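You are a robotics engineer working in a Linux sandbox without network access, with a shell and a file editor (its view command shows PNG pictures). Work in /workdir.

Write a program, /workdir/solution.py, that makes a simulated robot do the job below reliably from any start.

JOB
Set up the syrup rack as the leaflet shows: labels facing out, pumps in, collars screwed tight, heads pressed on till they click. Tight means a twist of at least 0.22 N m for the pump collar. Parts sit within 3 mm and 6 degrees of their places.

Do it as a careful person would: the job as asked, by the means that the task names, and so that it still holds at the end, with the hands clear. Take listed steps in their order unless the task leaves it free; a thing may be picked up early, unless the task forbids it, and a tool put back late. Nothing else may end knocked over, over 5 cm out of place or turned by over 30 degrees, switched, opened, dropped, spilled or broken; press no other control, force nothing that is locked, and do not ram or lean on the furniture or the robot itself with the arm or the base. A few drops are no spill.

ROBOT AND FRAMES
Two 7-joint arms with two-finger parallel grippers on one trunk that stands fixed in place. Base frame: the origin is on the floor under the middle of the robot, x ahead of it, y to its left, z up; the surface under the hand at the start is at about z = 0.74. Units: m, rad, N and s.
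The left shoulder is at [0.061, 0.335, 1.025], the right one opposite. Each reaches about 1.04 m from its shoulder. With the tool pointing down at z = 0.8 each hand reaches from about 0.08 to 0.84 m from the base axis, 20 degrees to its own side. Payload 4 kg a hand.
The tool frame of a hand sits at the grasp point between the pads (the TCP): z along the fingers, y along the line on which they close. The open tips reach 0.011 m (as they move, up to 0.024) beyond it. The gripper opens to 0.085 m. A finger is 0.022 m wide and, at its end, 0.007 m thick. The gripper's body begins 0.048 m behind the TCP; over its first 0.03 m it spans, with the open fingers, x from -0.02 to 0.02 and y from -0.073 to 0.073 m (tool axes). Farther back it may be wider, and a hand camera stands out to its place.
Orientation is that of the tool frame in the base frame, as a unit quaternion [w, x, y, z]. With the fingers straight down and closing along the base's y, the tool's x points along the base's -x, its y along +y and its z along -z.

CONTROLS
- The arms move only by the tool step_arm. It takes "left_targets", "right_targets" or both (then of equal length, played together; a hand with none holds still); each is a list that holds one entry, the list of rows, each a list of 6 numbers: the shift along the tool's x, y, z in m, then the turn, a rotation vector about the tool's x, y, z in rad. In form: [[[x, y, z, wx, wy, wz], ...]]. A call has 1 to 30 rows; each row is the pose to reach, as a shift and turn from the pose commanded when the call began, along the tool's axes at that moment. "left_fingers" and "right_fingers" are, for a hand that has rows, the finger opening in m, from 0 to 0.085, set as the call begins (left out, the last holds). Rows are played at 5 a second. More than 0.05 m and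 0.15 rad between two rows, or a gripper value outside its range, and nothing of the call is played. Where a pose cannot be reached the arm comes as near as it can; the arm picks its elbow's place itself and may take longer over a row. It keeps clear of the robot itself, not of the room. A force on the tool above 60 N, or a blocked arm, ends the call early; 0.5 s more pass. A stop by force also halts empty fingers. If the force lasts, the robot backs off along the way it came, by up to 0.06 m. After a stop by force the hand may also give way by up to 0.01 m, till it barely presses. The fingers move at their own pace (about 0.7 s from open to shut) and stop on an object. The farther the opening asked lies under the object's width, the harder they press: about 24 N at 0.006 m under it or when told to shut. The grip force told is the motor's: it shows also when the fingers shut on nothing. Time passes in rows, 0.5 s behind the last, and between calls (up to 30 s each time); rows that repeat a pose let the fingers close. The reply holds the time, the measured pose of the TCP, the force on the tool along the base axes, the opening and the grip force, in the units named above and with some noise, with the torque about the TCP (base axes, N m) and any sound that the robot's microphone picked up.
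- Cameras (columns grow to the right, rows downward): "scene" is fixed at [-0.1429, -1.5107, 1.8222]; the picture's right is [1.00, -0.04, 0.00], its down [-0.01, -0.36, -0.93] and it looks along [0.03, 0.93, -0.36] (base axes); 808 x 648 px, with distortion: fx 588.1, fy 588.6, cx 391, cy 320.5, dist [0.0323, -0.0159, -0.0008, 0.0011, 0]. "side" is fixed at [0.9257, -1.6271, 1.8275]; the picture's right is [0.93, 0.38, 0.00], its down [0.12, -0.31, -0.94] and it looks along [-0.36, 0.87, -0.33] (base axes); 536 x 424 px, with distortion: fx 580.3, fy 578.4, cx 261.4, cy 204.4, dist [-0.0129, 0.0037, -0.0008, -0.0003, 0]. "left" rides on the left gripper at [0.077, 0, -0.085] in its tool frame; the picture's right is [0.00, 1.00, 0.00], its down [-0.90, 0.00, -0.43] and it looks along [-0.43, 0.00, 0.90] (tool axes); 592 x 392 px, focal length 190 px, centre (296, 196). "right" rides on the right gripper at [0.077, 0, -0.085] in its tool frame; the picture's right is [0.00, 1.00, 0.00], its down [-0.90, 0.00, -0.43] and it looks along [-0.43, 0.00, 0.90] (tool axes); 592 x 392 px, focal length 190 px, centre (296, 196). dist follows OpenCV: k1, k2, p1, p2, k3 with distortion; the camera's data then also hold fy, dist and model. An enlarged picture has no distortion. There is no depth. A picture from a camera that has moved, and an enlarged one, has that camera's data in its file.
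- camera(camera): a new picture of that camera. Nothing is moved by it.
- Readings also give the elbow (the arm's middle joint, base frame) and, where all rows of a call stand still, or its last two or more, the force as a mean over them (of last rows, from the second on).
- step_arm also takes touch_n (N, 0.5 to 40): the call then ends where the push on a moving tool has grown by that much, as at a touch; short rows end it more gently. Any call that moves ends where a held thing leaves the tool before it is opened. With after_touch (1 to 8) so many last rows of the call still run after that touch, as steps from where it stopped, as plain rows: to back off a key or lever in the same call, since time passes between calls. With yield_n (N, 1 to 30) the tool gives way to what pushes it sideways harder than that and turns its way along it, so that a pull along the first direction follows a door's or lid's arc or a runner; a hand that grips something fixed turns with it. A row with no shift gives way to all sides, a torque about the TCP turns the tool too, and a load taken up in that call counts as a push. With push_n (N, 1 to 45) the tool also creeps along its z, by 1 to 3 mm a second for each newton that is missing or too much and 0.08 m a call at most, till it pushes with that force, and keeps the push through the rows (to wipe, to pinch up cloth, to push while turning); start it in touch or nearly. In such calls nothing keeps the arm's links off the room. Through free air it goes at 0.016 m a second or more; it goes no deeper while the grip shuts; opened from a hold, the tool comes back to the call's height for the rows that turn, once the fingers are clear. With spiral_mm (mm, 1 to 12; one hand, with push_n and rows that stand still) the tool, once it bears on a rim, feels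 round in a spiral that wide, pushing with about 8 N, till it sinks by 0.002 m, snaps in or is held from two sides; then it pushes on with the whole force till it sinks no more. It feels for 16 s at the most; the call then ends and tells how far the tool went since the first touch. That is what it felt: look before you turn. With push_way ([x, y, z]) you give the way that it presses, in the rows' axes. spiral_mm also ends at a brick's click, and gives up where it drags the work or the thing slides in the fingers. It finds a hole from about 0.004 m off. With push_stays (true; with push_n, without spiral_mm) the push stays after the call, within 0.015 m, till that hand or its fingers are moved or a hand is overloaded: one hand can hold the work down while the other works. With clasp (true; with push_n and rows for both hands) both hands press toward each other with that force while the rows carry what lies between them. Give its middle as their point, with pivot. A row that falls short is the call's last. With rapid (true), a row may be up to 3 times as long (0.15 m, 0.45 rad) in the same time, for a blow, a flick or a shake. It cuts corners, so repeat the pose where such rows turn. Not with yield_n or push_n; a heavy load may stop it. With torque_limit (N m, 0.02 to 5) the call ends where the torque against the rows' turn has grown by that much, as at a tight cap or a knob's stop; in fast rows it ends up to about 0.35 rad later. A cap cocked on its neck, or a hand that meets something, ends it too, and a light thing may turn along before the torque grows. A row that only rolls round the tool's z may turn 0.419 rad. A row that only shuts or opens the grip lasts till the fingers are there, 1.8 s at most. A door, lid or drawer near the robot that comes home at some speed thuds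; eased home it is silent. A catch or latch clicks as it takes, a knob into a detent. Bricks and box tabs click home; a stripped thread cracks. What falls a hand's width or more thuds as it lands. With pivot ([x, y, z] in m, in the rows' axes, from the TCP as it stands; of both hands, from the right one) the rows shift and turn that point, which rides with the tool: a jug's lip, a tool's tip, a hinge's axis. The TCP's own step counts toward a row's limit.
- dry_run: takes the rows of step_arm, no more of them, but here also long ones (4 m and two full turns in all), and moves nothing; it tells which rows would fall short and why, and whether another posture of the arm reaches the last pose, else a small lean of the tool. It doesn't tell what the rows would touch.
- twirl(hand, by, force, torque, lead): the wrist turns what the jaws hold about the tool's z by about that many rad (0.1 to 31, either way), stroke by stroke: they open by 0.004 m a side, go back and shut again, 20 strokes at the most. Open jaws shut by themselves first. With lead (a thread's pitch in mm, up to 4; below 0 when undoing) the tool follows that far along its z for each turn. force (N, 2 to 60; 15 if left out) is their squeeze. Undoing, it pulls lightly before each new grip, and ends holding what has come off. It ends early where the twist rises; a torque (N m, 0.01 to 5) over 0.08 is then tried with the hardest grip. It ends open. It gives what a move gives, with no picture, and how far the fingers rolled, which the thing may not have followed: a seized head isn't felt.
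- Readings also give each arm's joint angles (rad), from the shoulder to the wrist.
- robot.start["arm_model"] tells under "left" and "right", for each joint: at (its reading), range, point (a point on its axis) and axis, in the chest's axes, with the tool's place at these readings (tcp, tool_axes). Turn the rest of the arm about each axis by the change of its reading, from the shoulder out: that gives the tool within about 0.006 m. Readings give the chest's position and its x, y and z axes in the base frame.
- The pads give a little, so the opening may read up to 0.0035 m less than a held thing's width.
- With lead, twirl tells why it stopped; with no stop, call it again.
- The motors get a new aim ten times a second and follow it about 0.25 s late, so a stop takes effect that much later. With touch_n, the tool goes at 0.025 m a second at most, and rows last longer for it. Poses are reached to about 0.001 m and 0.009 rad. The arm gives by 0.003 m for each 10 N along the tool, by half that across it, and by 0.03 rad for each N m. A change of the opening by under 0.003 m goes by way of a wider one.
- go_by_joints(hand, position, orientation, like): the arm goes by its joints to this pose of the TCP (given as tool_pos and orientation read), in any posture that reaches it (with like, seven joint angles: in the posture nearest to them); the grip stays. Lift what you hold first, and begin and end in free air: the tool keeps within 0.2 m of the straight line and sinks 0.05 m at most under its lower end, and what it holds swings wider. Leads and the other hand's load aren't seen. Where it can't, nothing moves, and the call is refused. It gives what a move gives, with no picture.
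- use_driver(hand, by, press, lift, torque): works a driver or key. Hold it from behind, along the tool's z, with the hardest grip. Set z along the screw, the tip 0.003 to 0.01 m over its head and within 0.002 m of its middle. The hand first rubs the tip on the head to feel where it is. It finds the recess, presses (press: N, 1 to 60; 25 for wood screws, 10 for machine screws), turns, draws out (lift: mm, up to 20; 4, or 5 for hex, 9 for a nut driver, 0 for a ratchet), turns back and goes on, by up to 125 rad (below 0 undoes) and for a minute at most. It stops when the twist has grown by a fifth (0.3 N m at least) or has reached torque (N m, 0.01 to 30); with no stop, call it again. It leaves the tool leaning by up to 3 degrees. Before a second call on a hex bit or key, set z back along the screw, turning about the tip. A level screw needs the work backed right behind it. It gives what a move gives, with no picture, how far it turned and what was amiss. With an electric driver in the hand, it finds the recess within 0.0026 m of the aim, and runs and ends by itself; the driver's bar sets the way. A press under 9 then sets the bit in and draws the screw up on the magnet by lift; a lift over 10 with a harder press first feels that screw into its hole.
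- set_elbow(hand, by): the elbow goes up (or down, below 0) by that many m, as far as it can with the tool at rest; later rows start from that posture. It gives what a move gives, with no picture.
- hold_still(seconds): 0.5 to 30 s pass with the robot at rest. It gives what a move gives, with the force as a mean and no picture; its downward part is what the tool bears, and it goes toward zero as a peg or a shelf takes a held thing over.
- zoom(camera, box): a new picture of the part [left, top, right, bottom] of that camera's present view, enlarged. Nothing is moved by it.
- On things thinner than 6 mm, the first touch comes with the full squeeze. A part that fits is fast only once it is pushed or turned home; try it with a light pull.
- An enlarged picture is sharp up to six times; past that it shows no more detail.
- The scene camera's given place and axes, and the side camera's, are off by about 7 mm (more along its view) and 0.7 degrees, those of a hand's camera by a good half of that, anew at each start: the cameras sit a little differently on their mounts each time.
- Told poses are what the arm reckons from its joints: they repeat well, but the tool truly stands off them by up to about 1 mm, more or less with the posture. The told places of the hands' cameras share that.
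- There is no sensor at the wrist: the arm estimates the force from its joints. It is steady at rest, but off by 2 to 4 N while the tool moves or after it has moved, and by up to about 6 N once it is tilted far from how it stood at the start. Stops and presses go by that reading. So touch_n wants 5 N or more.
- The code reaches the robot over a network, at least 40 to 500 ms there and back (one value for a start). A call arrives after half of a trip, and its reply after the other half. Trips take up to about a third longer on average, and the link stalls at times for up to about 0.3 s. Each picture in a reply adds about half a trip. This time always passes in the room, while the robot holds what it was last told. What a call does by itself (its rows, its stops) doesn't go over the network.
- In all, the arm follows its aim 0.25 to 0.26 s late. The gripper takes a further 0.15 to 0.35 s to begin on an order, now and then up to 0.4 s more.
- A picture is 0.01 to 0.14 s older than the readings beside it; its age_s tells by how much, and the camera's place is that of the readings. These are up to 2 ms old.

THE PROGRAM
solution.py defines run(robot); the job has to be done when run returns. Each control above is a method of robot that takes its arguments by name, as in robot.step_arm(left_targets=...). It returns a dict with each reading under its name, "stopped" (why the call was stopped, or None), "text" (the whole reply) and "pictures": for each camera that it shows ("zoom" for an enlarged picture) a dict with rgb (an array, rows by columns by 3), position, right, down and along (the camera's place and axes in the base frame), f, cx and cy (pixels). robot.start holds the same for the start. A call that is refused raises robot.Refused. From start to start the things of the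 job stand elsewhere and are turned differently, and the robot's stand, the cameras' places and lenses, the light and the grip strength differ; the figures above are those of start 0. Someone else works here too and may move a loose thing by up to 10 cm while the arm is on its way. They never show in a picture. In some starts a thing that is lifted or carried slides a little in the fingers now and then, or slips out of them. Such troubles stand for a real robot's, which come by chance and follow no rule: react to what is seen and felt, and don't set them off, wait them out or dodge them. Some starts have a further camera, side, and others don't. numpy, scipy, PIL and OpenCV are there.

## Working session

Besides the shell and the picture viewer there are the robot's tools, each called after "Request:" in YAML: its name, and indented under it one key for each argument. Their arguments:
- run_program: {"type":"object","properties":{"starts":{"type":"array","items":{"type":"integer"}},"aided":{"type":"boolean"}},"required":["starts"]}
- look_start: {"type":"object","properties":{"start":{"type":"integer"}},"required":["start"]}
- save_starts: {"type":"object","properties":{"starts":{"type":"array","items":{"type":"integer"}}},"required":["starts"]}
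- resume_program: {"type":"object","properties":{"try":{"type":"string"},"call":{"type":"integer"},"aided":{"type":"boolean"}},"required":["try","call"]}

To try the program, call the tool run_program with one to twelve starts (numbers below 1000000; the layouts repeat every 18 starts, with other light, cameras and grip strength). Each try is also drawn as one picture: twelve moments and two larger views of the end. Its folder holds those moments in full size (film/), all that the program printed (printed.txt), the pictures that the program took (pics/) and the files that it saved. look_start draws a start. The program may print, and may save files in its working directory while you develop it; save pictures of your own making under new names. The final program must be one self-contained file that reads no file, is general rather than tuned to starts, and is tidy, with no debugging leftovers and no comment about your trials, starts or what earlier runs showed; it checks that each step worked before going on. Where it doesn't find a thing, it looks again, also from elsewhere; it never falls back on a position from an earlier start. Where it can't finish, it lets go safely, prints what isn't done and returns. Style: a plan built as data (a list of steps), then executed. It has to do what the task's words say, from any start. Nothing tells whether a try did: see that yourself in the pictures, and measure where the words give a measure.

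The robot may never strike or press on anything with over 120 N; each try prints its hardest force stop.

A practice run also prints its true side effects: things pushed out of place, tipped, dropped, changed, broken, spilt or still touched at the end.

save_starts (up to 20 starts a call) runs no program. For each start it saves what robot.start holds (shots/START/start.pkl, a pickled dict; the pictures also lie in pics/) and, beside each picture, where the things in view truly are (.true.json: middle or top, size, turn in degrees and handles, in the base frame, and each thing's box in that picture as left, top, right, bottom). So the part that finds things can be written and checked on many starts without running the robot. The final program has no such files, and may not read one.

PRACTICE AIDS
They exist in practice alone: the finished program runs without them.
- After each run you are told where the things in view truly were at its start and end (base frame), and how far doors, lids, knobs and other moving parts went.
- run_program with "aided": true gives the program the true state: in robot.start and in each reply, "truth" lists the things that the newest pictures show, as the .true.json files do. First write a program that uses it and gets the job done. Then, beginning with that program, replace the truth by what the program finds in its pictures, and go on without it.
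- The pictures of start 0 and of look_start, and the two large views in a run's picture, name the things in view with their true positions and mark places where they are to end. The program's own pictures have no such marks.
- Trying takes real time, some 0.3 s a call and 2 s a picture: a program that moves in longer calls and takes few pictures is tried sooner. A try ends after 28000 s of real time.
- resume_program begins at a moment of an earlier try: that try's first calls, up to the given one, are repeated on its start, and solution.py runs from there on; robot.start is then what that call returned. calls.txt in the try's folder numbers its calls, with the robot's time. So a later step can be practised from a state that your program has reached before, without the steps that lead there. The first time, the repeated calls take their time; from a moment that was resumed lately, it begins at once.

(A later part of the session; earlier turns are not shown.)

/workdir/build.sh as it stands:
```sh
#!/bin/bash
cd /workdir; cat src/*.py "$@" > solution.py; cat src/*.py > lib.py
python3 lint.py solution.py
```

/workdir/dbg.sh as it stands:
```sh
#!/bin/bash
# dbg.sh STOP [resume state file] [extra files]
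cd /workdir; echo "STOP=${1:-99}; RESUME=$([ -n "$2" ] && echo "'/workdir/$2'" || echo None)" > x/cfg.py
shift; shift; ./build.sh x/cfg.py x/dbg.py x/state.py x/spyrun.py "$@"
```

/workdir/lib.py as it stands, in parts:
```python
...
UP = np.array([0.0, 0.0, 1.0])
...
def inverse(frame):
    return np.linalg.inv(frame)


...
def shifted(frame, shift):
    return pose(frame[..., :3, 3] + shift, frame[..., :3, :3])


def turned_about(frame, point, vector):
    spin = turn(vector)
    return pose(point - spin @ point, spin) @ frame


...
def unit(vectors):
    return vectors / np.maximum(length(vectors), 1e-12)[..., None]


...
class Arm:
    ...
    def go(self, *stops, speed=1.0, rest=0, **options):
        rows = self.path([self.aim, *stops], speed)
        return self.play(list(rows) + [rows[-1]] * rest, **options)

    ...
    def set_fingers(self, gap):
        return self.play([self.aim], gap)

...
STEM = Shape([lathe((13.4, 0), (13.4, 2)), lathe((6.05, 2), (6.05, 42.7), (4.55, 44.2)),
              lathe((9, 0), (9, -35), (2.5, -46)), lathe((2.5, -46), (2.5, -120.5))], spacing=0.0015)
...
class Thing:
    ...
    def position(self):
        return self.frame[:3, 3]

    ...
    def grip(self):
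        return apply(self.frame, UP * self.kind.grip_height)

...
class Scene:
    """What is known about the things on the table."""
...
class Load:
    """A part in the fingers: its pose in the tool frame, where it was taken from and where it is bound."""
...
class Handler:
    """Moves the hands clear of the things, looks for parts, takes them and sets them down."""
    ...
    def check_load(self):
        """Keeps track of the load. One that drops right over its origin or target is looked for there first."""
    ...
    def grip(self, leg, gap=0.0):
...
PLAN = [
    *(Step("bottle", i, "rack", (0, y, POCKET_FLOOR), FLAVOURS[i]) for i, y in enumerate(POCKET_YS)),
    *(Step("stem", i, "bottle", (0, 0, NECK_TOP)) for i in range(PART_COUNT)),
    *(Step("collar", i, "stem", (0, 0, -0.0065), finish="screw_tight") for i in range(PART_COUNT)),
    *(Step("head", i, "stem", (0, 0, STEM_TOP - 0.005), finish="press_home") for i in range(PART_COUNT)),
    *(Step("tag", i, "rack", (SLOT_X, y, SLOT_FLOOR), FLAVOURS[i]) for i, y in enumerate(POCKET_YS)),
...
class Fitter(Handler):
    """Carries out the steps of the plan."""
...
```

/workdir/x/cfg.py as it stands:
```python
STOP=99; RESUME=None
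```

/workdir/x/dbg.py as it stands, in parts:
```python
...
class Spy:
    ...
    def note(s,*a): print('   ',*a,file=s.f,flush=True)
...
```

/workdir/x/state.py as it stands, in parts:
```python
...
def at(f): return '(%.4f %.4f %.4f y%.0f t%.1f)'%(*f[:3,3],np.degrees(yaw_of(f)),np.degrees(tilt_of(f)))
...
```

```bash
cd /workdir && cat src/10_arm.py src/35_parts.py
```

```text
# ---------------------------------------------------------------------------- arms

ROW_SHIFT, ROW_TURN = 0.046, 0.14
ELBOW_UP = [0.0, 0.0, 0.0, 1.8, 0.0, 0.9, 0.0]
WRIST_TO_TCP, UPPER_ARM, FOREARM = 0.3095, 0.4208, 0.3143


class Arm:
    """One arm: its readings, its kinematics and the rows that move it."""

    def __init__(self, rig, name):
        start = rig.robot.start
        model = start["arm_model"][name]
        chest = pose(start["chest position"], np.array(start["chest axes"]).T)
        self.rig, self.name = rig, name
        self.zero, self.limits = np.array(model["at"]), np.array(model["range"])
        self.points = apply(chest, model["point"])
        self.axes = unit(np.array(model["axis"]) @ chest[:3, :3].T)
        self.crosses = np.cross(np.eye(3), self.axes[:, None])
        self.tip = chest @ pose(model["tcp"], Rotation.from_matrix(np.array(model["tool_axes"]).T).as_matrix())
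        self.shoulder = np.r_[self.points[0, :2], self.points[1, 2]]
        self.side = np.sign(self.shoulder[1])
        self.aim = self.tool
        self.mount, self.gains = np.zeros(6), np.ones(3)
        self.home = pose([0.36, 0.57 * self.side, TABLE_Z + 0.36], leaning(0.5 * self.side, 0.3))

    def reading(self, key):
        return np.array(self.rig.reply[f"{self.name}_{key}"], float)

    @property
    def tool(self):
        return pose(self.reading("tool_pos"), Rotation.from_quat(np.roll(self.reading("orientation"), -1)).as_matrix())

    @property
    def joints(self):
        return self.reading("joint angles")

    @property
    def gap(self):
        return float(self.reading("finger_gap"))

    def chain(self, joints):
        """Tool pose, joint places and joint axes for joint angles of shape (n, 7)."""
        angles = (joints - self.zero)[..., None, None]
        spins = np.eye(3) + np.sin(angles) * self.crosses + (1 - np.cos(angles)) * (self.crosses @ self.crosses)
        links = pose(self.points - (spins @ self.points[..., None])[..., 0], spins)
        for i in range(1, 7):
            links[:, i] = links[:, i - 1] @ links[:, i]
        points = (links[..., :3, :3] @ self.points[..., None])[..., 0] + links[..., :3, 3]
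        return links[:, 6] @ self.tip, points, (links[..., :3, :3] @ self.axes[..., None])[..., 0]

    def follow(self, joints, paths):
        """Joint angles (n, steps, 7) along tool paths (n, steps, 4, 4), and whether each path is kept to."""
        joints = np.tile(joints, (len(paths), 1)) if np.ndim(joints) == 1 else joints
        track, kept = [], np.ones(len(paths), bool)
        for goal in np.swapaxes(paths, 0, 1):
            for share in (0.5, 1.0, 1.0):
                tool, points, axes = self.chain(joints)
                jacobian = np.concatenate([np.cross(axes, tool[:, None, :3, 3] - points), axes], -1)
                error = np.c_[goal[:, :3, 3] - tool[:, :3, 3],
                              np.cross(tool[:, :3, :3], goal[:, :3, :3], axis=1).sum(-1) / 2]
                normal = np.swapaxes(jacobian, 1, 2) @ jacobian + 1e-5 * np.eye(6)
                step = (jacobian @ np.linalg.solve(normal, error[..., None]))[..., 0]
                joints = joints + share * np.clip(step, -1, 1)
            kept &= abs(step).max(1) < 0.06
            kept &= ((joints > self.limits[:, 0] + 0.06) & (joints < self.limits[:, 1] - 0.06)).all(1)
            track.append(joints)
        return np.stack(track, 1), kept

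    def wrist(self, tools):
        return tools[..., :3, 3] - WRIST_TO_TCP * tools[..., :3, 2] - self.shoulder

    def coordinates(self, tool):
        """Place, lean and heading of a tool pose. Paths that are straight in these keep a load upright."""
        back = -tool[:3, 2]
        swing = unit(np.cross(UP, back)) * np.arccos(np.clip(back[2], -1, 1))
        flat = turn(-swing) @ tool[:3, 0]
        wrist = self.wrist(tool)
        bearing = np.arctan2(wrist[1], wrist[0])
        heading = bearing + wrap(np.arctan2(flat[1], flat[0]) - bearing)
        return np.r_[tool[:3, 3], turn(-UP * heading) @ swing, heading]

    def path(self, stops, speed=1.0):
        """Tool poses, one per row, through the stops; the first stop is where the path begins."""
        rows = []
        for first, last in zip(stops, stops[1:]):
            a, b = self.coordinates(first), self.coordinates(last)
            angle = np.hypot(length(b[3:6] - a[3:6]), b[6] - a[6]) + abs(np.cross(a[3:6], b[3:6])[2]) / 2
            count = int(np.ceil(max(length(b[:3] - a[:3]) / ROW_SHIFT, angle / ROW_TURN, 0.01) / speed))
            way = a + (b - a) * np.linspace(0, 1, count + 1)[1:, None]
            rows.append(pose(way[:, :3], turn(way[:, 6:] * UP) @ turn(way[:, 3:6]) @ leaning(0.0, 0.0)))
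        return np.concatenate(rows)

    def play(self, poses, fingers=None, **options):
        """Plays tool poses, one per row; returns why the move ended early, or None."""
        rig = self.rig
        for begin in range(0, len(poses), 30):
            part, call = np.asarray(poses[begin:begin + 30]), dict(options)
            rows = inverse(self.aim) @ part
            call[self.name + "_targets"] = [np.c_[rows[:, :3, 3], turn_of(rows[:, :3, :3])].tolist()]
            if begin == 0 and fingers is not None:
                call[self.name + "_fingers"] = float(np.clip(fingers, 0, OPEN))
            try:
                rig.reply = rig.robot.step_arm(**call)
            except rig.robot.Refused as refusal:
                return str(refusal)
            rig.sounds.append(str(rig.reply.get("heard", "")))
            stop = rig.reply["stopped"] or next((key for key in rig.reply if "out of reach" in key), None)
            miss, given = inverse(part[-1]) @ self.tool, 1.0 if stop or "push_n" in options else 0.25
            self.aim = part[-1] @ pose(given * miss[:3, 3], turn(given * turn_of(miss[:3, :3])))
            if stop:
                return stop
        return None

    def go(self, *stops, speed=1.0, rest=0, **options):
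        rows = self.path([self.aim, *stops], speed)
        return self.play(list(rows) + [rows[-1]] * rest, **options)

    def exact(self, goal):
        """The aim that brings the measured tool pose to the goal."""
        return goal @ inverse(self.tool) @ self.aim

    def settle(self, goal):
        """Brings the measured tool pose closely to a goal nearby."""
        for _ in range(3):
            stop = self.go(self.exact(goal), speed=0.4, rest=1)
            miss = inverse(goal) @ self.tool
            if stop or length(miss[:3, 3]) < 0.0006 and length(turn_of(miss[:3, :3])) < 0.007:
                break
        return stop

    def feel_down(self, goal, touch, beyond=0.0):
        """Goes straight down to the goal's height, or until the tool bears; tells how far above the goal it ends."""
        for _ in range(4):
            height = self.tool[2, 3]
            self.go(shifted(self.aim, UP * (goal[2, 3] - beyond - height)), speed=0.15, touch_n=touch)
            if not goal[2, 3] + 0.0025 < self.tool[2, 3] < height - 0.002:
                break
        return self.tool[2, 3] - goal[2, 3]

    def press_down(self, force, shift=0.0):
        """Presses down with that force, and keeps it up along a shift."""
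        rows = [self.aim] * 7 + list(self.path([self.aim, shifted(self.aim, shift)], 0.07))
        return self.play(rows, push_n=force, push_way=(-self.aim[2, :3]).tolist())

    def set_fingers(self, gap):
        return self.play([self.aim], gap)

    def go_by_joints(self, goal):
        """Goes to a pose in the posture with the elbow up; tells whether that could be done."""
        quaternion = np.roll(Rotation.from_matrix(goal[:3, :3]).as_quat(), 1)
        try:
            self.rig.reply = self.rig.robot.go_by_joints(hand=self.name, position=goal[:3, 3].tolist(),
                                                         orientation=quaternion.tolist(), like=ELBOW_UP)
        except self.rig.robot.Refused:
            return False
        self.aim = self.tool
        return length(self.aim[:3, 3] - goal[:3, 3]) < 0.01

    def picture(self):
        return self.rig.robot.camera(camera=self.name)["pictures"][self.name]

    def look(self, point=None, span=None):
        """The hand camera's whole view, or the part that reaches as far as the span around a point."""
        if point is None:
            return View(self.picture(), self.mount, self.gap, self.gains)
        whole = self.rig.robot.start["pictures"][self.name]
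        full = np.array(np.shape(whole["rgb"])[1::-1])
        local = apply(inverse(self.tool @ CAMERA @ mounted(self.mount)), point)
        scale = whole["f"] / max(local[2], 0.02)
        size = (full * np.clip(2 * span * scale / full[1], 0.18, 0.9)).astype(int)
        corner = np.clip((full - size) / 2 + scale * local[:2], 0, full - size).astype(int)
        reply = self.rig.robot.zoom(camera=self.name, box=np.r_[corner, corner + size].tolist())
        return View(reply["pictures"]["zoom"], self.mount, self.gap, self.gains)


class Rig:
    """The robot's two arms and its newest readings."""

    def __init__(self, robot):
        self.robot, self.reply, self.sounds = robot, robot.start, []
        self.arms = [Arm(self, "left"), Arm(self, "right")]

    @property
    def clock(self):
        return self.reply["clock"]

    def other(self, arm):
        return self.arms[1 - self.arms.index(arm)]


POCKET_YS = 0.090 * np.array([1.5, 0.5, -0.5, -1.5])
SLOT_X, POCKET_FLOOR, SLOT_FLOOR = -0.0603, 0.006, 0.022
BOTTLE_HALF, NECK_TOP, STEM_TOP, STAND_TOP, TAG_FOOT = 0.0245, 0.1325, 0.0442, 0.1284, 0.004
STAND_HOLES = oblong(0, 0, 0.035, 0.030, STAND_TOP)
TAG_PLAY = 0.28             # a tag can tip over this far in the holder
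HOLDER_YS = 0.078 * np.array([1.5, 0.5, -0.5, -1.5])

RACK = Shape([block(-18, 0, 58.6, 180, 0, 30, traced=False), block(-18, 0, 10, 199, 0, 3, traced=False)],
             [oblong(-18, 0, 58.6, 180, 32)]
             + [oblong(x, y, half_x, half_y, z) for y in POCKET_YS * 1000 for x, half_x, half_y, z in (
                 (0, 27.35, 27.35, 32), (0, 25.75, 25.75, 30.2), (-60.3, 4.9, 24, 32), (-60.3, 3.35, 22.4, 30.2))],
             spacing=0.006)
STAND = Shape([block(0, 0, 57, 51, 0, 128.2, traced=False)],
              [oblong(0, 0, 57, 51, 128.4)]
              + [hole + loop for hole in STAND_HOLES * 1000 for loop in (ring(13.4, 1), ring(6, 43))], spacing=0.004)
HOLDER = Shape([block(0, 0, 14.5, 150, 0, 11.8, traced=False)],
               [oblong(0, 0, 14.5, 150, 12)] + [oblong(0, y, 3, 22, 42) for y in HOLDER_YS * 1000], spacing=0.004)
BOTTLE = Shape([Solid([rounded_square(23.5, 4.5, 0), rounded_square(24.5, 5.5, 2), rounded_square(24.5, 5.5, 98),
                       rounded_square(22.9, 3.9, 101.9), rounded_square(19.6, 0.6, 103.5)]),
                lathe((22, 103.5), (19.3, 108), (13.5, 112.5), traced=False),
                lathe((13.5, 112.5), (14, 118), (14, 129), (13.4, 132.5))],
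               [ring(10.36, 131.8), ring(13.4, 132.5)], spacing=0.003)
NECK = Shape(BOTTLE.solids[2:])
STEM = Shape([lathe((13.4, 0), (13.4, 2)), lathe((6.05, 2), (6.05, 42.7), (4.55, 44.2)),
              lathe((9, 0), (9, -35), (2.5, -46)), lathe((2.5, -46), (2.5, -120.5))], spacing=0.0015)
COLLAR = Shape([lathe((18.6, 0), (18.6, 16.6), (17.2, 18))],
               [ring(6.68, 18), ring(17.2, 18), ring(14.6, 0)], spacing=0.0015)
HEAD = Shape([lathe((15, 12), (15, 22), (13.2, 24)), lathe((11, 0), (11, 12)),
              pipe(3.5, (-14, 0, 16.5), (-36.8, 0, 15)), pipe(3.4, (-36.8, 0, 15), (-40, 0, 9.5))],
             [ring(13.2, 24), ring(7, 0)], spacing=0.0015)
TAG = Shape([block(0, 0, 3, 22, 0, 38)], [oblong(0, 0, 3, 22, 38)], spacing=0.0015)
TAG_EDGE = Shape([block(0, 0, 3, 22, 36.5, 39.5)])
SHEET = Shape([block(1, 0, 1, 210, 0, 297)], spacing=0.006)

# Room left for the leaflet and the wall behind the rack, and for whatever lies past the stem stand.
LEAFLET = Shape([block(5, 0, 8, 214, -8, 302)])
LEAFLET_ON_RACK = pose([0.066, 0, 0.005], turn([0, np.radians(30), 0]))
BACKDROP = Shape([block(325, 0, 50, 1500, 0, 1500), block(200, 0, 75, 214, 0, 90), block(235, 0, 40, 214, 0, 200)])
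NEIGHBOURS = Shape([block(10, -395, 115, 300, 0, 112), block(235, -505, 115, 300, 0, 300),
                    block(0, -615, 190, 300, 0, 230), block(-150, -460, 40, 300, 0, 25)])


@dataclass(frozen=True, eq=False)
class Kind:
    """How a kind of part looks, is gripped and goes in. Heights are in the part's own frame."""
    name: str
    shape: Shape
    colour: str
    width: float            # between the pads
    grip_height: float      # where the pads meet its axis
    grip_floor: float       # the fingers stay above this
    overreach: float        # where it has fallen over, the fingers reach this far past its axis at most
    leans: tuple            # of the hand, in degrees, the best first
    sway: float             # in a tight spot the hand may also lean sideways by this many degrees
    lift: float             # straight up by this much, it is clear of what it stood in
    depth: float            # it goes this far into or onto its seat before it bears
    period: float           # its outline repeats after this turn; 0 if it is round
    match: float            # at least this share of its outline shows
    falls: tuple            # the ways that may be down once it has fallen

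    @property
    def round(self):
        return self.period == 0


ON_FOOT, ON_SIDE, ON_TOP = (0, 0, -1), (1, 0, 0), (0, 0, 1)
KINDS = {kind.name: kind for kind in (
    Kind("bottle", BOTTLE, "flavour", width=0.028, grip_height=0.126, grip_floor=0.1145, overreach=0.016,
         leans=(30, 36, 24, 42, 18, 48, 55, 10, 0), sway=0, lift=0.040, depth=0.026, period=np.pi / 2, match=0.62,
         falls=(ON_FOOT, ON_SIDE)),
    Kind("stem", STEM, "white", width=0.012, grip_height=0.031, grip_floor=0.008, overreach=0.012,
         leans=(42, 36, 48, 30, 55, 62, 70), sway=0, lift=0.137, depth=0.1205, period=0, match=0.45,
         falls=((1, 0, -0.09),)),
    Kind("collar", COLLAR, "brass", width=0.0375, grip_height=0.013, grip_floor=0.0025, overreach=0.012,
         leans=(32, 27, 38, 22, 44, 16, 50, 8, 0), sway=9, lift=0.058, depth=0.0507, period=0, match=0.62,
         falls=(ON_FOOT, ON_SIDE, ON_TOP)),
    Kind("head", HEAD, "black", width=0.030, grip_height=0.017, grip_floor=0.003, overreach=0.012,
         leans=(30, 24, 36, 42, 18, 48, 13, 7, 0), sway=21, lift=0.030, depth=0.005, period=2 * np.pi, match=0.62,
         falls=(ON_FOOT, ON_TOP, *((-0.28, side, slope) for side in (-1, 1) for slope in (0, -0.3)))),
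    Kind("tag", TAG, "flavour", width=0.044, grip_height=0.031, grip_floor=0.018, overreach=0.0025,
         leans=(48, 53, 43, 58), sway=0, lift=0.030, depth=0.010, period=np.pi, match=0.6,
         falls=(ON_FOOT, ON_SIDE)))}
BOTTLE_BY_BODY = replace(KINDS["bottle"], width=2 * BOTTLE_HALF, grip_height=0.055, grip_floor=0.02, overreach=0.008)
STANDING, LYING, UPSIDE_DOWN = range(3)


@dataclass(eq=False)
class Thing:
    """Something on the table, and its pose as last measured."""
    shape: Shape
    frame: np.ndarray
    kind: Kind = None
    flavour: str = None
    label_votes: np.ndarray = None      # of a bottle, for each side from its front on
    turns: float = 0.0                  # of a collar, how far it has been screwed on

    @property
    def position(self):
        return self.frame[:3, 3]

    @property
    def middle(self):
        return apply(self.frame, self.shape.middle)

    @property
    def grip(self):
        return apply(self.frame, UP * self.kind.grip_height)

    @property
    def crest(self):
        """Where a finger from above meets the part."""
        column = apply(self.frame, UP * self.shape.middle) + UP * np.arange(0, 0.04, 0.001)[:, None]
        local = apply(inverse(self.frame), column)
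        return column[np.min([solid.distance(local) for solid in self.shape.solids], 0) < 0.0005][-1]

    @property
    def posture(self):
        return int(round(tilt_of(self.frame) / (np.pi / 2)))
```

```bash
cd /workdir && cat src/55_legs.py src/60_scene.py; cat x/dbg.py x/state.py x/spyrun.py
```

```text
# ---------------------------------------------------------------------------- choosing grasps

HEADINGS = np.radians(np.arange(-180, 180, 10))
FALLEN_LEANS = {LYING: (50, 42, 58, 66, 34, 78, 90, 110), UPSIDE_DOWN: (135, 125, 145)}


def opening(kind):
    return kind.width + 0.011


def grasp(kind, heading, lean, sway=0.0, overreach=np.inf):
    """Tool poses in a part's frame that hold it between the ends of the pads, clear of what it rests on."""
    corner = PAD * (abs(np.sin(lean)) + abs(np.cos(lean)))
    lowest = kind.grip_floor + corner * np.cos(sway) + (opening(kind) / 2 + 0.007) * abs(np.sin(sway))
    highest = kind.shape.corners[:, 2].max() - 0.002 - corner
    height = np.where(np.cos(lean) < -0.5, highest, np.maximum(kind.grip_height, lowest))
    back, aside = np.clip(corner - overreach, 0, None) * np.sign(lean), (height - kind.grip_height) * np.tan(sway)
    pads = pose(np.stack(np.broadcast_arrays(-back, -aside, height), -1), leaning(0.0, lean, sway))
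    return rotation(np.multiply.outer(heading, UP)) @ pads @ pose(UP * (PAD - finger_tip(kind.width)))


@cache
def grasps(kind, posture=STANDING, cramped=False):
    """The ways to hold a kind of part, a row of headings for each style, and what each costs."""
    if posture != STANDING:
        styles = [(sign * lean, 0, reach) for reach in sorted({kind.overreach, min(kind.overreach, 0.0055)})[::-1]
                  for sign in (1, -1) for lean in FALLEN_LEANS[posture]]
    elif cramped:
        styles = [(lean, sway, kind.overreach + PAD) for lean in (30, *range(-24, 62, 4))
                  for sway in np.unique(kind.sway * np.array([-1, -0.8, -0.5, 0, 0.5, 0.8, 1]))]
    else:
        styles = [(lean, 0, kind.overreach + PAD) for lean in kind.leans]
    lean, sway, reach = np.array(styles).T[..., None]
    holds = grasp(kind, HEADINGS, np.radians(lean), np.radians(sway), reach)
    cost = ((abs(lean) - lean[0]) / 14) ** 2 + (sway / 14) ** 2 + 3.0 * (reach < kind.overreach) + 0 * HEADINGS
    if kind.shape is TAG or kind is BOTTLE_BY_BODY:
        cost[:, abs(np.sin(HEADINGS)) > 0.01] = np.inf
    if kind.shape is HEAD:
        spout = Thing(Shape(HEAD.solids[2:]), upright(0, 0, 2 * TABLE_Z))
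        room = clearance(spout.frame @ holds, gripper_balls(kind.width), [spout], 0.008)
        cost += np.where(room > np.where(sway == 0, 0.0015, 0.006), 1.5 * (1 - room / 0.008) ** 2, np.inf)
    return holds, cost * (0.3 if cramped else 1)


def access(arm, tools, gap, things, rise):
    """Cost of the hand standing at the tool poses and rising from there; infinite where it cannot."""
    cost = np.maximum(strain(arm, tools), strain(arm, shifted(tools, UP * max(rise, HOVER))))
    usable = np.isfinite(cost)
    if usable.any():
        balls = gripper_balls(gap)
        room = np.min([clearance(shifted(tools[usable], UP * up), balls, things, 0.014) for up in (0, HOVER)], 0)
        cost[usable] += np.where(room > 0.001, 6 * (1 - room / 0.014) ** 2, np.inf)
    return cost


def holding_costs(arm, kind, frames, holds, cost, things):
    """Adds to the holds' cost that of getting at a part at the frames."""
    tools = frames @ holds
    cost = np.broadcast_to(cost, tools.shape[:-2]).copy()
    usable = np.isfinite(cost)
    cost[usable] += access(arm, tools[usable], opening(kind), things, kind.lift)
    return cost


def sweep(costs):
    """First and last index of the widest easy run of headings, for the strokes that turn a collar."""
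    easy = costs < costs.min() + 1.8
    runs = [(first, last) for first in np.flatnonzero(easy) for last in range(first, min(first + 14, len(costs)))
            if easy[first:last + 1].all()]
    return max(runs, key=lambda run: run[1] - run[0] - 0.3 * costs[run[0]:run[1] + 1].max(), default=(0, 0))


def seating_costs(arm, kind, seat, holds, things):
    """Cost of putting a part on its seat with each hold; the camera has to look down on the seat."""
    cost = access(arm, seat @ holds, opening(kind), things, kind.depth + ABOVE_SEAT)
    cost[lean_of(holds) < -0.01] = np.inf
    if kind.shape is COLLAR:
        for row in cost:
            first, last = sweep(row)
            row[:first] = row[last + 1:] = np.inf
            row += 40 / (last - first) if last > first + 2 else np.inf
    return cost


@dataclass
class Leg:
    """One move of a part by one hand: to its seat, or to where it can be taken anew."""
    cost: float
    arm: Arm
    part: Thing
    hold: np.ndarray
    target: np.ndarray
    act: str
    last_hold: np.ndarray = None


def best_leg(legs, things, tried):
    """The cheapest leg once the joints and earlier approaches are taken into account; None if none can be gone."""
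    for arm in {leg.arm for leg in legs}:
        own, ways = [leg for leg in legs if leg.arm is arm], []
        for leg in own:
            take, put = leg.part.frame @ leg.hold, leg.target @ (leg.hold if leg.last_hold is None else leg.last_hold)
            height = max(take[2, 3], put[2, 3]) + max(leg.part.kind.lift, 0.06)
            over_take, over_put = (within_reach(arm, shifted(end, UP * (height - end[2, 3]))) for end in (take, put))
            ways.append([arm.aim, over_take, take, over_take, over_put, put])
            repeats = sum(length((take - tool)[:3, 3]) < 0.015 and abs(take - tool).max() < 0.3 for tool in tried)
            leg.cost += (1 + 0.2 * leg.cost) * repeats ** 2
        for leg, cost in zip(own, rehearse(arm, ways, things)):
            leg.cost += cost
    return min((leg for leg in legs if np.isfinite(leg.cost)), key=lambda leg: leg.cost, default=None)


def cheapest(costs, count=16):
    """Indices of a spread of the lowest finite costs."""
    order = np.argsort(costs, axis=None)[:np.isfinite(costs).sum()]
    ranks = np.unique(np.geomspace(1, np.clip(len(order), 1, 150), count).round().astype(int)) - 1
    return list(zip(*np.unravel_index(order[ranks[:len(order)]], costs.shape)))


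def direct_legs(arms, part, seat, things):
    """Ways to bring a part to its seat in one carry."""
    kind, turns = part.kind, HEADINGS[None] - HEADINGS[:, None]
    holds, base = grasps(kind, part.posture)
    alike = kind.round | (turns == 0) | (kind.shape is TAG) & (abs(np.sin(turns)) < 0.01)
    turning = np.where(alike, (0.3 if kind.round else 1.5) * abs(turns), np.inf)
    for arm in arms:
        costs = (holding_costs(arm, kind, part.frame, holds, base, things)[:, :, None]
                 + seating_costs(arm, kind, seat, holds, things)[:, None] + turning)
        for style, take, put in cheapest(costs):
            target = seat @ rotation(UP * turns[take, put])
            yield Leg(costs[style, take, put], arm, part, holds[style, take], target, "seat")


def staging_legs(arms, part, seat, spots, things, cramped=False):
    """Ways to stand a part on one of the spots, turned so that it can go on to its seat."""
    kind, frames = part.kind, pose(spots)[:, None, None]

    def at_every_turn(arm, holds):
        costs = holding_costs(arm, kind, frames, holds, 0.0, things)
        return np.stack([np.roll(costs, -k, -1) for k in range(len(HEADINGS))], 1)

    holds, base = grasps(kind)
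    onward = np.min([(at_every_turn(arm, holds) + base + seating_costs(arm, kind, seat, holds, things)).min((2, 3))
                     for arm in arms], 0).clip(0, np.inf if part.posture == STANDING else 40)
    holds, base = grasps(kind, part.posture, cramped)
    for arm in arms:
        taking = holding_costs(arm, kind, part.frame, holds, np.where(holds[..., 2, 2] < -0.3, base, np.inf), things)
        styles = np.argsort(taking.min(1))[:9]
        costs = at_every_turn(arm, holds[styles]) + taking[styles] + onward[:, :, None, None]
        for style, take in cheapest(costs.min((0, 1), initial=np.inf)):
            spot, k = cheapest(costs[:, :, style, take])[0]
            hold, target = holds[styles[style], take], upright(*spots[spot], k * 2 * np.pi / len(HEADINGS))
            yield Leg(5 + 4 * cramped + costs[spot, k, style, take], arm, part, hold, target, "stage")


def turning_legs(arms, part, seat, spots, things):
    """Ways to lay a fallen part on one of the spots, turned so that it can be righted from there."""
    kind, shape = part.kind, part.shape
    righting, ease = grasps(kind, LYING)
    ease = np.where(righting[..., 2, 2] < -0.3, ease, np.inf)
    if shape is STEM:
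        ease = ease + np.min([seating_costs(arm, kind, seat, righting, things) for arm in arms], (0, 2))[:, None]
    places = pose(spots[:6, None], turn(HEADINGS[::3, None] * UP)).reshape(-1, 4, 4)
    carried, act = (replace(part, kind=BOTTLE_BY_BODY), "haul") if shape is BOTTLE else (part, "stage")
    holds, base = grasps(carried.kind, part.posture)
    for arm in arms:
        taking = holding_costs(arm, carried.kind, part.frame, holds, 0.2 * base, things)
        for index in cheapest(taking, 5):
            hold = holds[index]
            down = -part.frame[2, :3] if part.posture == LYING else unit(hold[:3, 2] * [1, 1, 0])
            targets = places @ resting(shape, [np.sign(down[0]), 0, 0] if shape is BOTTLE else down)
            targets = targets[clearance(shifted(targets, UP * 0.012), part_balls(shape), things) > 0.002]
            level = np.isfinite(ease) & (abs(righting[..., :3, 1] @ down) < 0.4) & (righting[..., :3, 2] @ down > 0)
            onward = np.min([holding_costs(other, kind, targets[:, None], righting[level], ease[level], things)
                             for other in arms], (0, 2), initial=30)
            costs = holding_costs(arm, carried.kind, targets, hold, taking[index] + onward, things)
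            for place in cheapest(costs, 4):
                yield Leg(10 + costs[place], arm, carried, hold, targets[place], act)


def raising_legs(arms, bottle, things):
    """Ways to raise a lying bottle by its neck, about the edge of its foot; the neck may swivel in the fingers."""
    kind, along = bottle.kind, unit(bottle.frame[:3, 2] * [1, 1, 0])
    foot = bottle.position - (along + UP * np.sin(tilt_of(bottle.frame))) * BOTTLE_HALF
    targets = pose(foot + along * np.arange(0, 0.13, 0.03)[:, None], turn(UP * np.arctan2(along[1], along[0])))
    targets = targets[clearance(shifted(targets, UP * 0.02), part_balls(BOTTLE), things) > 0.002][:1]
    holds, base = grasps(kind, LYING)
    base = np.where(abs(holds[..., :3, 1] @ bottle.frame[2, :3]) < 0.09, 0.2 * base, np.inf)
    leans = np.radians(np.arange(-50, 61, 10))
    for arm, target in product(arms, targets):
        taking = holding_costs(arm, kind, bottle.frame, holds, base, things)
        for index in cheapest(taking, 8):
            lean = lean_of(holds[index])
            lasts = grasp(kind, 0.0 if lean > 0 else np.pi, leans)
            costs = holding_costs(arm, kind, target, lasts, taking[index] + 2 * (leans - lean) ** 2, things)
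            for last in cheapest(costs, 3):
                yield Leg(costs[last], arm, bottle, holds[index], target, "raise_up", lasts[last])


def dragging_legs(arms, part, things):
    """Ways to draw a part out of a tight spot with the shut fingertips on top of it."""
    kind, balls = part.kind, gripper_balls(0.0)
    shifts = np.concatenate([ring(distance, 0, 16) for distance in (0.025, 0.045, 0.07)])
    ways = shifts[:, None] * np.linspace(0, 1, 5)[:, None]
    room = clearance(shifted(part.frame, ways), np.c_[part.shape.filling[:80], np.full(80, 0.001)], things, 0.003)
    ways = ways[(room >= room[:, :1] - 1e-4).all(1)]
    ends = shifted(part.frame, ways[:, -1])
    onward = np.min([holding_costs(arm, kind, ends[:, None, None], *grasps(kind, part.posture), things)
                     for arm in arms], (0, 2, 3), initial=20)
    onward += 8 - 100 * clearance(pose(part.grip + ways[:, -1]), np.array([[0, 0, 0.08, 0.001]]), things, 0.08)
    angles = np.meshgrid(HEADINGS, np.arange(0.1, 1.1, 0.12), [-0.6, -0.35, -0.18, 0.18, 0.35, 0.6])
    tools = pose(np.zeros(3), leaning(*(grid.ravel() for grid in angles)))
    tips = apply(tools, balls[:, :3]) - UP * balls[:, 3:]
    tools = shifted(tools, part.crest - tips[np.arange(len(tips)), tips[..., 2].argmin(1)])
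    if part.shape is HEAD and part.posture == STANDING:
        ways = ways - 0.009 * unit(ways[:, -1:])        # drawn by its middle, it would tip over
    for arm in arms:
        near = shifted(tools[np.argsort(access(arm, tools, 0.0, things, 0))[:30], None, None], ways[:, ::2])
        costs = access(arm, near, 0.0, things, 0).max(2) + onward
        for tool, way in cheapest(costs):
            yield Leg(15 + costs[tool, way], arm, part, inverse(part.frame) @ near[tool, way, 0], ends[way], "drag")


def next_leg(arms, part, seat, scene, direct):
    """The best next move of a part, from ever more roundabout ways; None if there is none."""
    things, fallen = scene.obstacles(part), part.posture != STANDING
    spots = cache(lambda: scene.bare_spots(part))
    ways = [(direct and (not fallen or part.shape in (STEM, TAG)), lambda: direct_legs(arms, part, seat, things)),
            (fallen and part.shape is BOTTLE, lambda: raising_legs(arms, part, things)),
            (part.shape not in ((STEM, BOTTLE) if fallen else (STEM,)),
             lambda: staging_legs(arms, part, seat, spots(), things)),
            (not fallen and part.shape is not STEM, lambda: staging_legs(arms, part, seat, spots(), things, True)),
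            (fallen, lambda: turning_legs(arms, part, seat, spots(), things)),
            (fallen or part.shape in (COLLAR, HEAD), lambda: dragging_legs(arms, part, things))]
    best = None
    for legs in (legs for suits, legs in ways if suits):
        found = best_leg(list(legs()), things, scene.tried)
        best = min(filter(None, [best, found]), key=lambda leg: leg.cost, default=None)
        if best and best.cost < (9 if best.act == "seat" else 30):
            break
    return best


# ---------------------------------------------------------------------------- the table

FIXTURES = {"rack": (RACK, 0.6), "stand": (STAND, 0.33), "holder": (HOLDER, 0.4)}
ON_TABLE = np.array([0.003, 0.003, 0, 0, 0, 0.04])
FREE_STANDING, PART_COUNT = ("bottle", "collar", "head"), 4
WORKTOP = np.array([[-0.45, -0.6], [0.27, 0.52]])       # corners of the space around the rack that is searched


class Scene:
    """What is known about the things on the table."""

    def __init__(self):
        self.fixtures, self.zones, self.parts = {}, [], []
        self.seated = {}            # part for each kind and pocket
        self.overviews, self.ground = [], []
        self.last_seen = None       # place of the part that went missing last
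        self.upset = set()          # kinds whose missing parts may lie any way up
        self.sought = dict.fromkeys(KINDS.values(), PART_COUNT)
        self.tried = []             # tool poses with which parts were approached

    def screens(self, *without):
        return [thing for thing in [*self.fixtures.values(), *self.parts] if thing not in without]

    def obstacles(self, *without):
        return self.screens(*without) + self.zones

    def loose(self, kind, flavour=None):
        return [part for part in self.parts if part.kind is kind and part not in self.seated.values()
                and (flavour is None or part.flavour == flavour)]

    def count(self, kind):
        return sum(part.kind is kind for part in self.parts)

    def lacks(self, kind):
        return self.count(kind) < self.sought[kind]

    def missing(self):
        """Kind and flavour of each sort of part that is not all accounted for."""
        known = {(part.kind, part.flavour) for part in self.parts if part.flavour}
        return [(kind, flavour) for kind in filter(self.lacks, KINDS.values())
                for flavour in (HUES if kind.colour == "flavour" else [None]) if (kind, flavour) not in known]

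    def complete(self):
        return not self.missing()

    def forget(self, part):
        self.last_seen, self.overviews = part.position, []
        self.upset.add(part.kind)
        self.sought[part.kind] = PART_COUNT
        self.parts = [other for other in self.parts if other is not part]
        self.seated = {key: other for key, other in self.seated.items() if other is not part}

    def take_in(self, arm):
        """Adds what the arm's camera shows of the things not yet known."""
        view = arm.look()
        for part in self.astray(arm, view):
            self.forget(part)
        for name in FIXTURES:
            if name not in self.fixtures and (name == "rack" or "rack" in self.fixtures):
                self.find_fixture(arm, view, name)
        for kind in map(KINDS.get, FREE_STANDING if "rack" in self.fixtures else ()):
            if kind.shape is BOTTLE or "stand" in self.fixtures and kind not in self.upset:
                self.find_standing(arm, view, kind)
        for bottle in self.loose(KINDS["bottle"]):
            if bottle.posture == STANDING and not label_known(bottle) and in_sight(view, bottle.middle[None])[0]:
                self.read_label(arm, bottle)
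        self.overviews = [view, *self.overviews[:5]]

    def traces(self):
        """Kind, flavour and place of each patch in the newest overview that may be a missing part."""
        view, things = self.overviews[0], [thing for thing in self.obstacles() if thing.shape is not BACKDROP]
        for kind, flavour in self.missing():
            if kind in self.upset:
                points = [place_of(view, mask, things) for mask in patches(view, kind, flavour, things)]
                yield from [(kind, flavour, point) for point in points if self.on_worktop(point)][:3]

    def on_worktop(self, point):
        place = apply(inverse(self.fixtures["rack"].frame), point)[:2]
        return (place == place.clip(*WORKTOP)).all()

    def share_in_sight(self, points, eye):
        return 1 - np.any([behind(thing.shape, thing.frame, eye, points, 0.004) for thing in self.screens()], 0).mean()

    def astray(self, arm, view):
        """The free-standing parts that the view should show where they were last seen, and does not."""
        def shown(part, view):
            return fit(part.shape, part.frame, [view], ON_TABLE, screens=self.screens(part), reach=0.008)[1] > 0.45

        return [part for name in FREE_STANDING for part in self.loose(KINDS[name])
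                if length(part.middle - view.eye) < 0.5
                and in_sight(view, apply(part.frame, part.shape.filling[:40]), self.screens(part)).mean() > 0.9
                and not shown(part, view) and not shown(part, arm.look(part.middle, part.shape.radius + 0.015))]

    def find_fixture(self, arm, view, name):
        shape, least = FIXTURES[name]
        for guess in likely_places(view, shape, least, self.screens(), np.radians(np.arange(-12, 13, 3)))[:3]:
            close = arm.look(apply(guess, shape.loops[0].mean(0)), 0.8 * shape.radius)
            frame, match = fit(shape, guess, [close], ON_TABLE * 0.7, screens=self.screens(), reach=0.006)
            whole = in_sight(close, apply(frame, trace(shape.loops, 0.01)[0]), self.screens()).mean() > 0.8
            if whole and match > 0.5 + 0.3 * least and self.furnish(name, frame, close):
                self.fixtures[name] = Thing(shape, frame)
                self.ground += list(apply(frame, shape.corners))
                return

    def furnish(self, name, frame, view):
        """Adds what stands in or by a fixture; tells whether the view bears the fixture out."""
        if name == "rack":
            leaflet = measure_leaflet(self.overviews, Thing(RACK, frame))
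            self.fixtures["leaflet"] = Thing(LEAFLET, leaflet)
            self.zones.append(Thing(BACKDROP, shifted(frame, (leaflet - frame)[:3, 3] * [0, 1, 0])))
        elif name == "stand":
            self.parts += [Thing(STEM, frame @ pose(hole), KINDS["stem"]) for hole in STAND_HOLES]
            self.zones.append(Thing(NEIGHBOURS, frame))
        else:
            tags = [Thing(TAG, place, KINDS["tag"], flavour_of(*colours_of(view, TAG_EDGE, place, self.screens())[:2]))
                    for place in (frame @ upright(0, y, TAG_FOOT) for y in HOLDER_YS)]
            if {tag.flavour for tag in tags} != set(HUES):
                return False
            self.parts += tags
        return True

    def find_standing(self, arm, view, kind):
        for guess in likely_places(view, kind.shape, 0.45, self.screens()) if self.lacks(kind) else []:
            free = clearance(guess, np.array([[0, 0, 0.012, 0.001]]), self.obstacles()) > 0.005
            if not (self.lacks(kind) and free and recognise(view, kind, guess, self.screens())):
                continue
            close = arm.look(apply(guess, kind.shape.middle), kind.shape.radius + 0.015)
            frame, match = measure_standing(close, kind, guess[:3, 3], self.screens())
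            part = recognise(close, kind, frame, self.screens())
            if part and match > 0.62:
                self.add(part)

    def add(self, part):
        if part.flavour:
            for stale in self.loose(part.kind, part.flavour):
                self.forget(stale)
        if part.shape is BOTTLE:
            part.label_votes = np.zeros(4)
        self.parts.append(part)
        self.ground.append(part.position)

    def read_label(self, arm, bottle):
        """Looks at a bottle's sides and turns its frame so that the likeliest label side is its front."""
        view, screens = arm.look(bottle.middle, 0.085), self.screens(bottle)
        frame, match = fit(BOTTLE, bottle.frame, [view], ON_TABLE, screens=screens, reach=0.008)
        if match < 0.5:
            return False
        sides = [frame @ upright(0, 0, 0, k * np.pi / 2) for k in range(4)]
        bottle.label_votes += [{True: 1, None: 0, False: -1}[shows_label(view, side, screens)] for side in sides]
        front = bottle.label_votes.argmax()
        bottle.frame, bottle.label_votes = sides[front], np.roll(bottle.label_votes, -front)
        return True

    def label_in_front(self, arm, bottle):
        return shows_label(arm.look(bottle.middle, 0.085), bottle.frame, self.screens(bottle))

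    def sides_in_doubt(self, bottle, eye):
        """How many of the sides that may bear the label an eye would see well, up to as many as are needed."""
        doubtful = np.flatnonzero(bottle.label_votes == bottle.label_votes.max())
        count = 0.0
        for side in (bottle.frame @ upright(0, 0, 0, k * np.pi / 2) for k in doubtful):
            slant, corners = label_slant(side, eye), apply(side, LABEL[::29, ::16].reshape(-1, 3))
            if slant > 0.26 and not any(behind(thing.shape, thing.frame, eye, corners, 0.004).any()
                                        for thing in self.screens(bottle)):
                count += min(slant / 0.4, 1)
        return min(count, max(len(doubtful) - 1, 1))

    def bare_spots(self, part):
        """Places between the known things where the pictures show bare table, the roomiest first."""
        spots = TABLE_GRID[::10, ::10].reshape(-1, 3).astype(float)
        spots = spots[Delaunay(np.array(self.ground)[:, :2]).find_simplex(spots[:, :2]) >= 0]
        room = clearance(pose(spots), np.array([[0, 0, 0.004, 0.001]]), self.obstacles(part), 0.09)
        radius = length(part.shape.corners[:, :2]).max() + 0.008
        chosen = []
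        for spot in spots[np.argsort(-room)[:(room > radius).sum()]]:
            if any(length(spot - other) <= 0.05 for other in chosen):
                continue
            if length(spot - part.position) < 0.02 or any(looks_bare(view, spot, radius) for view in self.overviews):
                chosen.append(spot)
        return np.reshape(chosen[:24], (-1, 3))


def label_known(bottle):
    votes = bottle.label_votes
    return votes[0] >= 0 and votes[0] > votes[1:].max()
import pickle,time
np.set_printoptions(precision=4,suppress=True,linewidth=160)
CAP=85
class Spy:
    """logs every call and saves every picture"""
    def __init__(s,robot): s.r=robot; s.start=robot.start; s.Refused=robot.Refused; s.n=0; s.rig=None; s.truth=robot.start.get('truth'); s.f=open('log.txt','w'); s.t0=time.time()
    def note(s,*a): print('   ',*a,file=s.f,flush=True)
    def __getattr__(s,name):
        def call(**k):
            if time.time()-s.t0>CAP*60: s.note('CAPPED'); print('Not done: capped'); raise KeyboardInterrupt
            r=getattr(s.r,name)(**k); s.n+=1
            if r.get('truth'): s.truth=r['truth']
            if name in('camera','zoom'):
                p=list(r['pictures'].values())[0]; a=[a for a in s.rig.arms if a.name==k['camera']] if s.rig else None
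                if a: pickle.dump((p,a[0].mount,a[0].gap,r.get('truth'),a[0].gains),open('p%03d.pkl'%s.n,'wb'))
                print(s.n,name,k['camera'],round(p['f']/189.6,1),file=s.f,flush=True)
            elif 'clock' in r:
                hs=[h for h in('left','right') if h+'_targets' in k or k.get('hand')==h] or ['left','right']
                o={a:(len(b[0]) if 'targets' in a else np.round(b,4).tolist() if not isinstance(b,(str,bool)) else b) for a,b in k.items()}
                ex=[l for l in r['text'].split('\n') if not l.startswith(('left_','right_','chest','clock')) and 'joints allow' not in l]
                print(s.n,'t=%.1f/%d/%d'%(r['clock'],time.time()-s.t0,time.process_time()),name[:4],' '.join(f'{a.replace("left_","L").replace("right_","R").replace("targets","")}={b}' for a,b in o.items()),'|',*[f"{r[h+'_tool_pos']} F{r[h+'_ft_force']} T{r[h+'_torque']} g{r[h+'_finger_gap']}/{r[h+'_grasp_force']} q{np.round(r[h+'_joint angles'],1).tolist()}".replace(', ',',') for h in hs],*[e.replace('the force on the tool changed by as much as was asked; the commanded pose now lies on the row\'s line, as far along as the tool got','TOUCH') for e in ex],file=s.f,flush=True)
            return r
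        return call
def T(x,y,z,az,t): return pose([x,y,z],leaning(np.radians(az),np.radians(t)))
def d6(a,b): return np.r_[(a-b)[:3,3]*1e3,np.degrees(turn_of(a[:3,:3]@b[:3,:3].T))].round(2)
import pickle,io,copy
def _table():
    t={k:v for k,v in globals().items() if isinstance(v,(Shape,type))}; t.update({'K_'+k:v for k,v in KINDS.items()}); return t
def dump_state(f,path,calls=0):
    names={id(v):k for k,v in _table().items()}
    class P(pickle.Pickler):
        def persistent_id(s,o): return names.get(id(o))
    sc=copy.copy(f.scene); sc.overviews=[]
    for v in f.scene.overviews:
        v=copy.copy(v); v.__dict__.pop('slopes',None); v.__dict__.pop('ground',None); v.rgb=v.rgb.round().astype(np.uint8); sc.overviews.append(v)
    P(open(path,'wb')).dump(dict(scene=sc,arms=[(a.mount,a.aim,a.joints) for a in f.rig.arms],calls=calls,gains=[a.gains for a in f.rig.arms],pictures={k:f.rig.robot.start['pictures'][k] for k in('left','right')}))
def load_state(path):
    t=_table()
    class U(pickle.Unpickler):
        def persistent_load(s,k): return t[k]
    d=U(open(path,'rb')).load()
    for v in d['scene'].overviews: v.rgb=v.rgb.astype(np.float32)
    fresh=Scene(); fresh.__dict__.update(d['scene'].__dict__); d['scene']=fresh
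    return d
def nm(t): return (t.flavour[:3]+'.' if t.flavour else '')+next((k.lower() for k,v in _table().items() if v is t.shape),'?')
def at(f): return '(%.4f %.4f %.4f y%.0f t%.1f)'%(*f[:3,3],np.degrees(yaw_of(f)),np.degrees(tilt_of(f)))
def leg_text(l):
    if not l: return 'None'
    h=lambda t:np.degrees(np.arctan2(t[1,0],t[0,0]))
    return '%s %s cost %.1f lean %.0f take %.0f put %.0f %s'%(nm(l.part),l.arm.name[0],l.cost,np.degrees(lean_of(l.hold)),h(l.part.frame@l.hold),h(l.target@l.hold),'' if l.act=='seat' else 'sway %.0f '%np.degrees(np.arcsin((l.part.frame@l.hold)[2,1]))+l.act.upper()+at(l.part.frame)+at(l.target))
_run=run
def run(robot):
    spy=Spy(robot); N=spy.note; st=load_state(RESUME) if RESUME else None
    if st: spy.n=st['calls']; spy.start=dict(spy.start,pictures=st['pictures'])
    def hook(cls,name,fn):
        old=getattr(cls,name); setattr(cls,name,lambda *a,**k:fn(old,*a,**k))
    def bearings(old,f):
        spy.rig=f.rig
        if st:
            f.scene=st['scene']
            for a,(m,aim,_) in zip(f.rig.arms,st['arms']): a.mount,a.aim=m,aim
            for a,g in zip(f.rig.arms,st.get('gains',[])): a.gains=g
        else: old(f)
        N('SCENE',*[nm(t)+at(t.frame)+(str(t.label_votes) if t.label_votes is not None else '') for t in f.scene.screens()])
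    def carry(old,f,step):
        i=PLAN.index(step)
        if st and i<int(RESUME[-6:-4]) and not hasattr(f,'_going'): return True
        f._going=True
        dump_state(f,'s%02d.pkl'%i,spy.n); N('STEP',i,step,'call',spy.n)
        if i>=STOP: raise KeyboardInterrupt
        return old(f,step)
    def take(old,f,leg,*a): N('LEG',leg_text(leg)); return old(f,leg,*a)
    def setback(old,s,*a): N('SETBACK',*a); return old(s,*a)
    def logged(old,*a,**k):
        del fits[:]; r=old(*a,**k); N(old.__name__,r,*fits[-3:]); return r
    fits=[]; _fit=fit
    def fit2(shape,guess,*a,**k):
        r=_fit(shape,guess,*a,**k); fits.append('%s %.2f %s'%(nm(Thing(shape,guess)),r[1],d6(r[0],guess).round(1).tolist())); return r
    globals()['fit']=fit2
    hook(Handler,'get_bearings',bearings); hook(Fitter,'carry_out',carry); hook(Handler,'approach',take); hook(Setback,'__init__',setback)
    for c,n in((Handler,'remeasure'),(Handler,'measure_load'),(Scene,'find_fixture'),(Scene,'read_label')): hook(c,n,logged)
    def added(old,sc,p): N('ADD',nm(p)+at(p.frame)) if sc.upset else 0; return old(sc,p)
    def examine(old,f,k,fl,p): N('EXAMINE',k.name,fl,p.round(3)); return old(f,k,fl,p)
    hook(Scene,'add',added); hook(Handler,'examine',examine)
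    try: _run(spy)
    except KeyboardInterrupt: pass
```

```bash
cd /workdir && cp -r src src_ctx8 && cat > x/mishap.py <<'EOF'
CAP=24
PLAN[:]=[s for s in PLAN if (s.part in('bottle','stem') and s.pocket in(1,2)) or (s.part in('collar','head') and s.pocket==1)]
_take=Handler.take; _loose=Scene.loose; _press=Fitter.press_home; _caught=Handler.find_caught
def loose_m(s,kind,flavour=None):
    l=_loose(s,kind,flavour); return [p for p in l if getattr(p,'was',0)] or l
def take_m(f,leg):
    part,arm=leg.part,leg.arm
    if part.shape is STEM and not getattr(part,'was',0) and getattr(f,'n_up',0)<2:
        part.was=1; f.n_up=getattr(f,'n_up',0)+1
        rng=np.random.default_rng(int(abs(f.rig.arms[0].mount[0])*1e8)+f.n_up)
        f.grip(leg)
        f.load=Load(arm,part,inverse(arm.tool)@part.frame,part.frame,leg.target); top=shifted(arm.aim,UP*.137); hole=part.position.copy()
        h=rng.uniform(.045,.10); d=unit(rng.normal(size=3)*[1,1,0])*rng.uniform(.06,.2)
        arm.go(shifted(arm.aim,UP*h),speed=.4)
        arm.go(turned_about(arm.aim,hole,d),speed=.3); arm.set_fingers(.035)
        f.rig.robot.note('DROP',h,np.degrees(d))
        arm.go(shifted(arm.aim,UP*(.137-h)),top,speed=.5); arm.set_fingers(0.); f.check_load()
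    return _take(f,leg)
def press_m(f,arm,head):
    a=np.radians([-14,12,-9,25][int(abs(f.rig.arms[0].mount[0])*1e8)%4]); f.rig.robot.note('ASKEW',np.degrees(a))
    arm.go(turned_about(arm.aim,head.position,UP*a),speed=.3,rest=1)
    return _press(f,arm,head)
def caught_m(f,stem):
    r=_caught(f,stem); f.rig.robot.note('CAUGHT',r,at(stem.frame)); return r
Handler.take=take_m; Scene.loose=loose_m; Fitter.press_home=press_m; Handler.find_caught=caught_m
EOF
./dbg.sh 99 "" x/mishap.py
```

```text
(no output)
```

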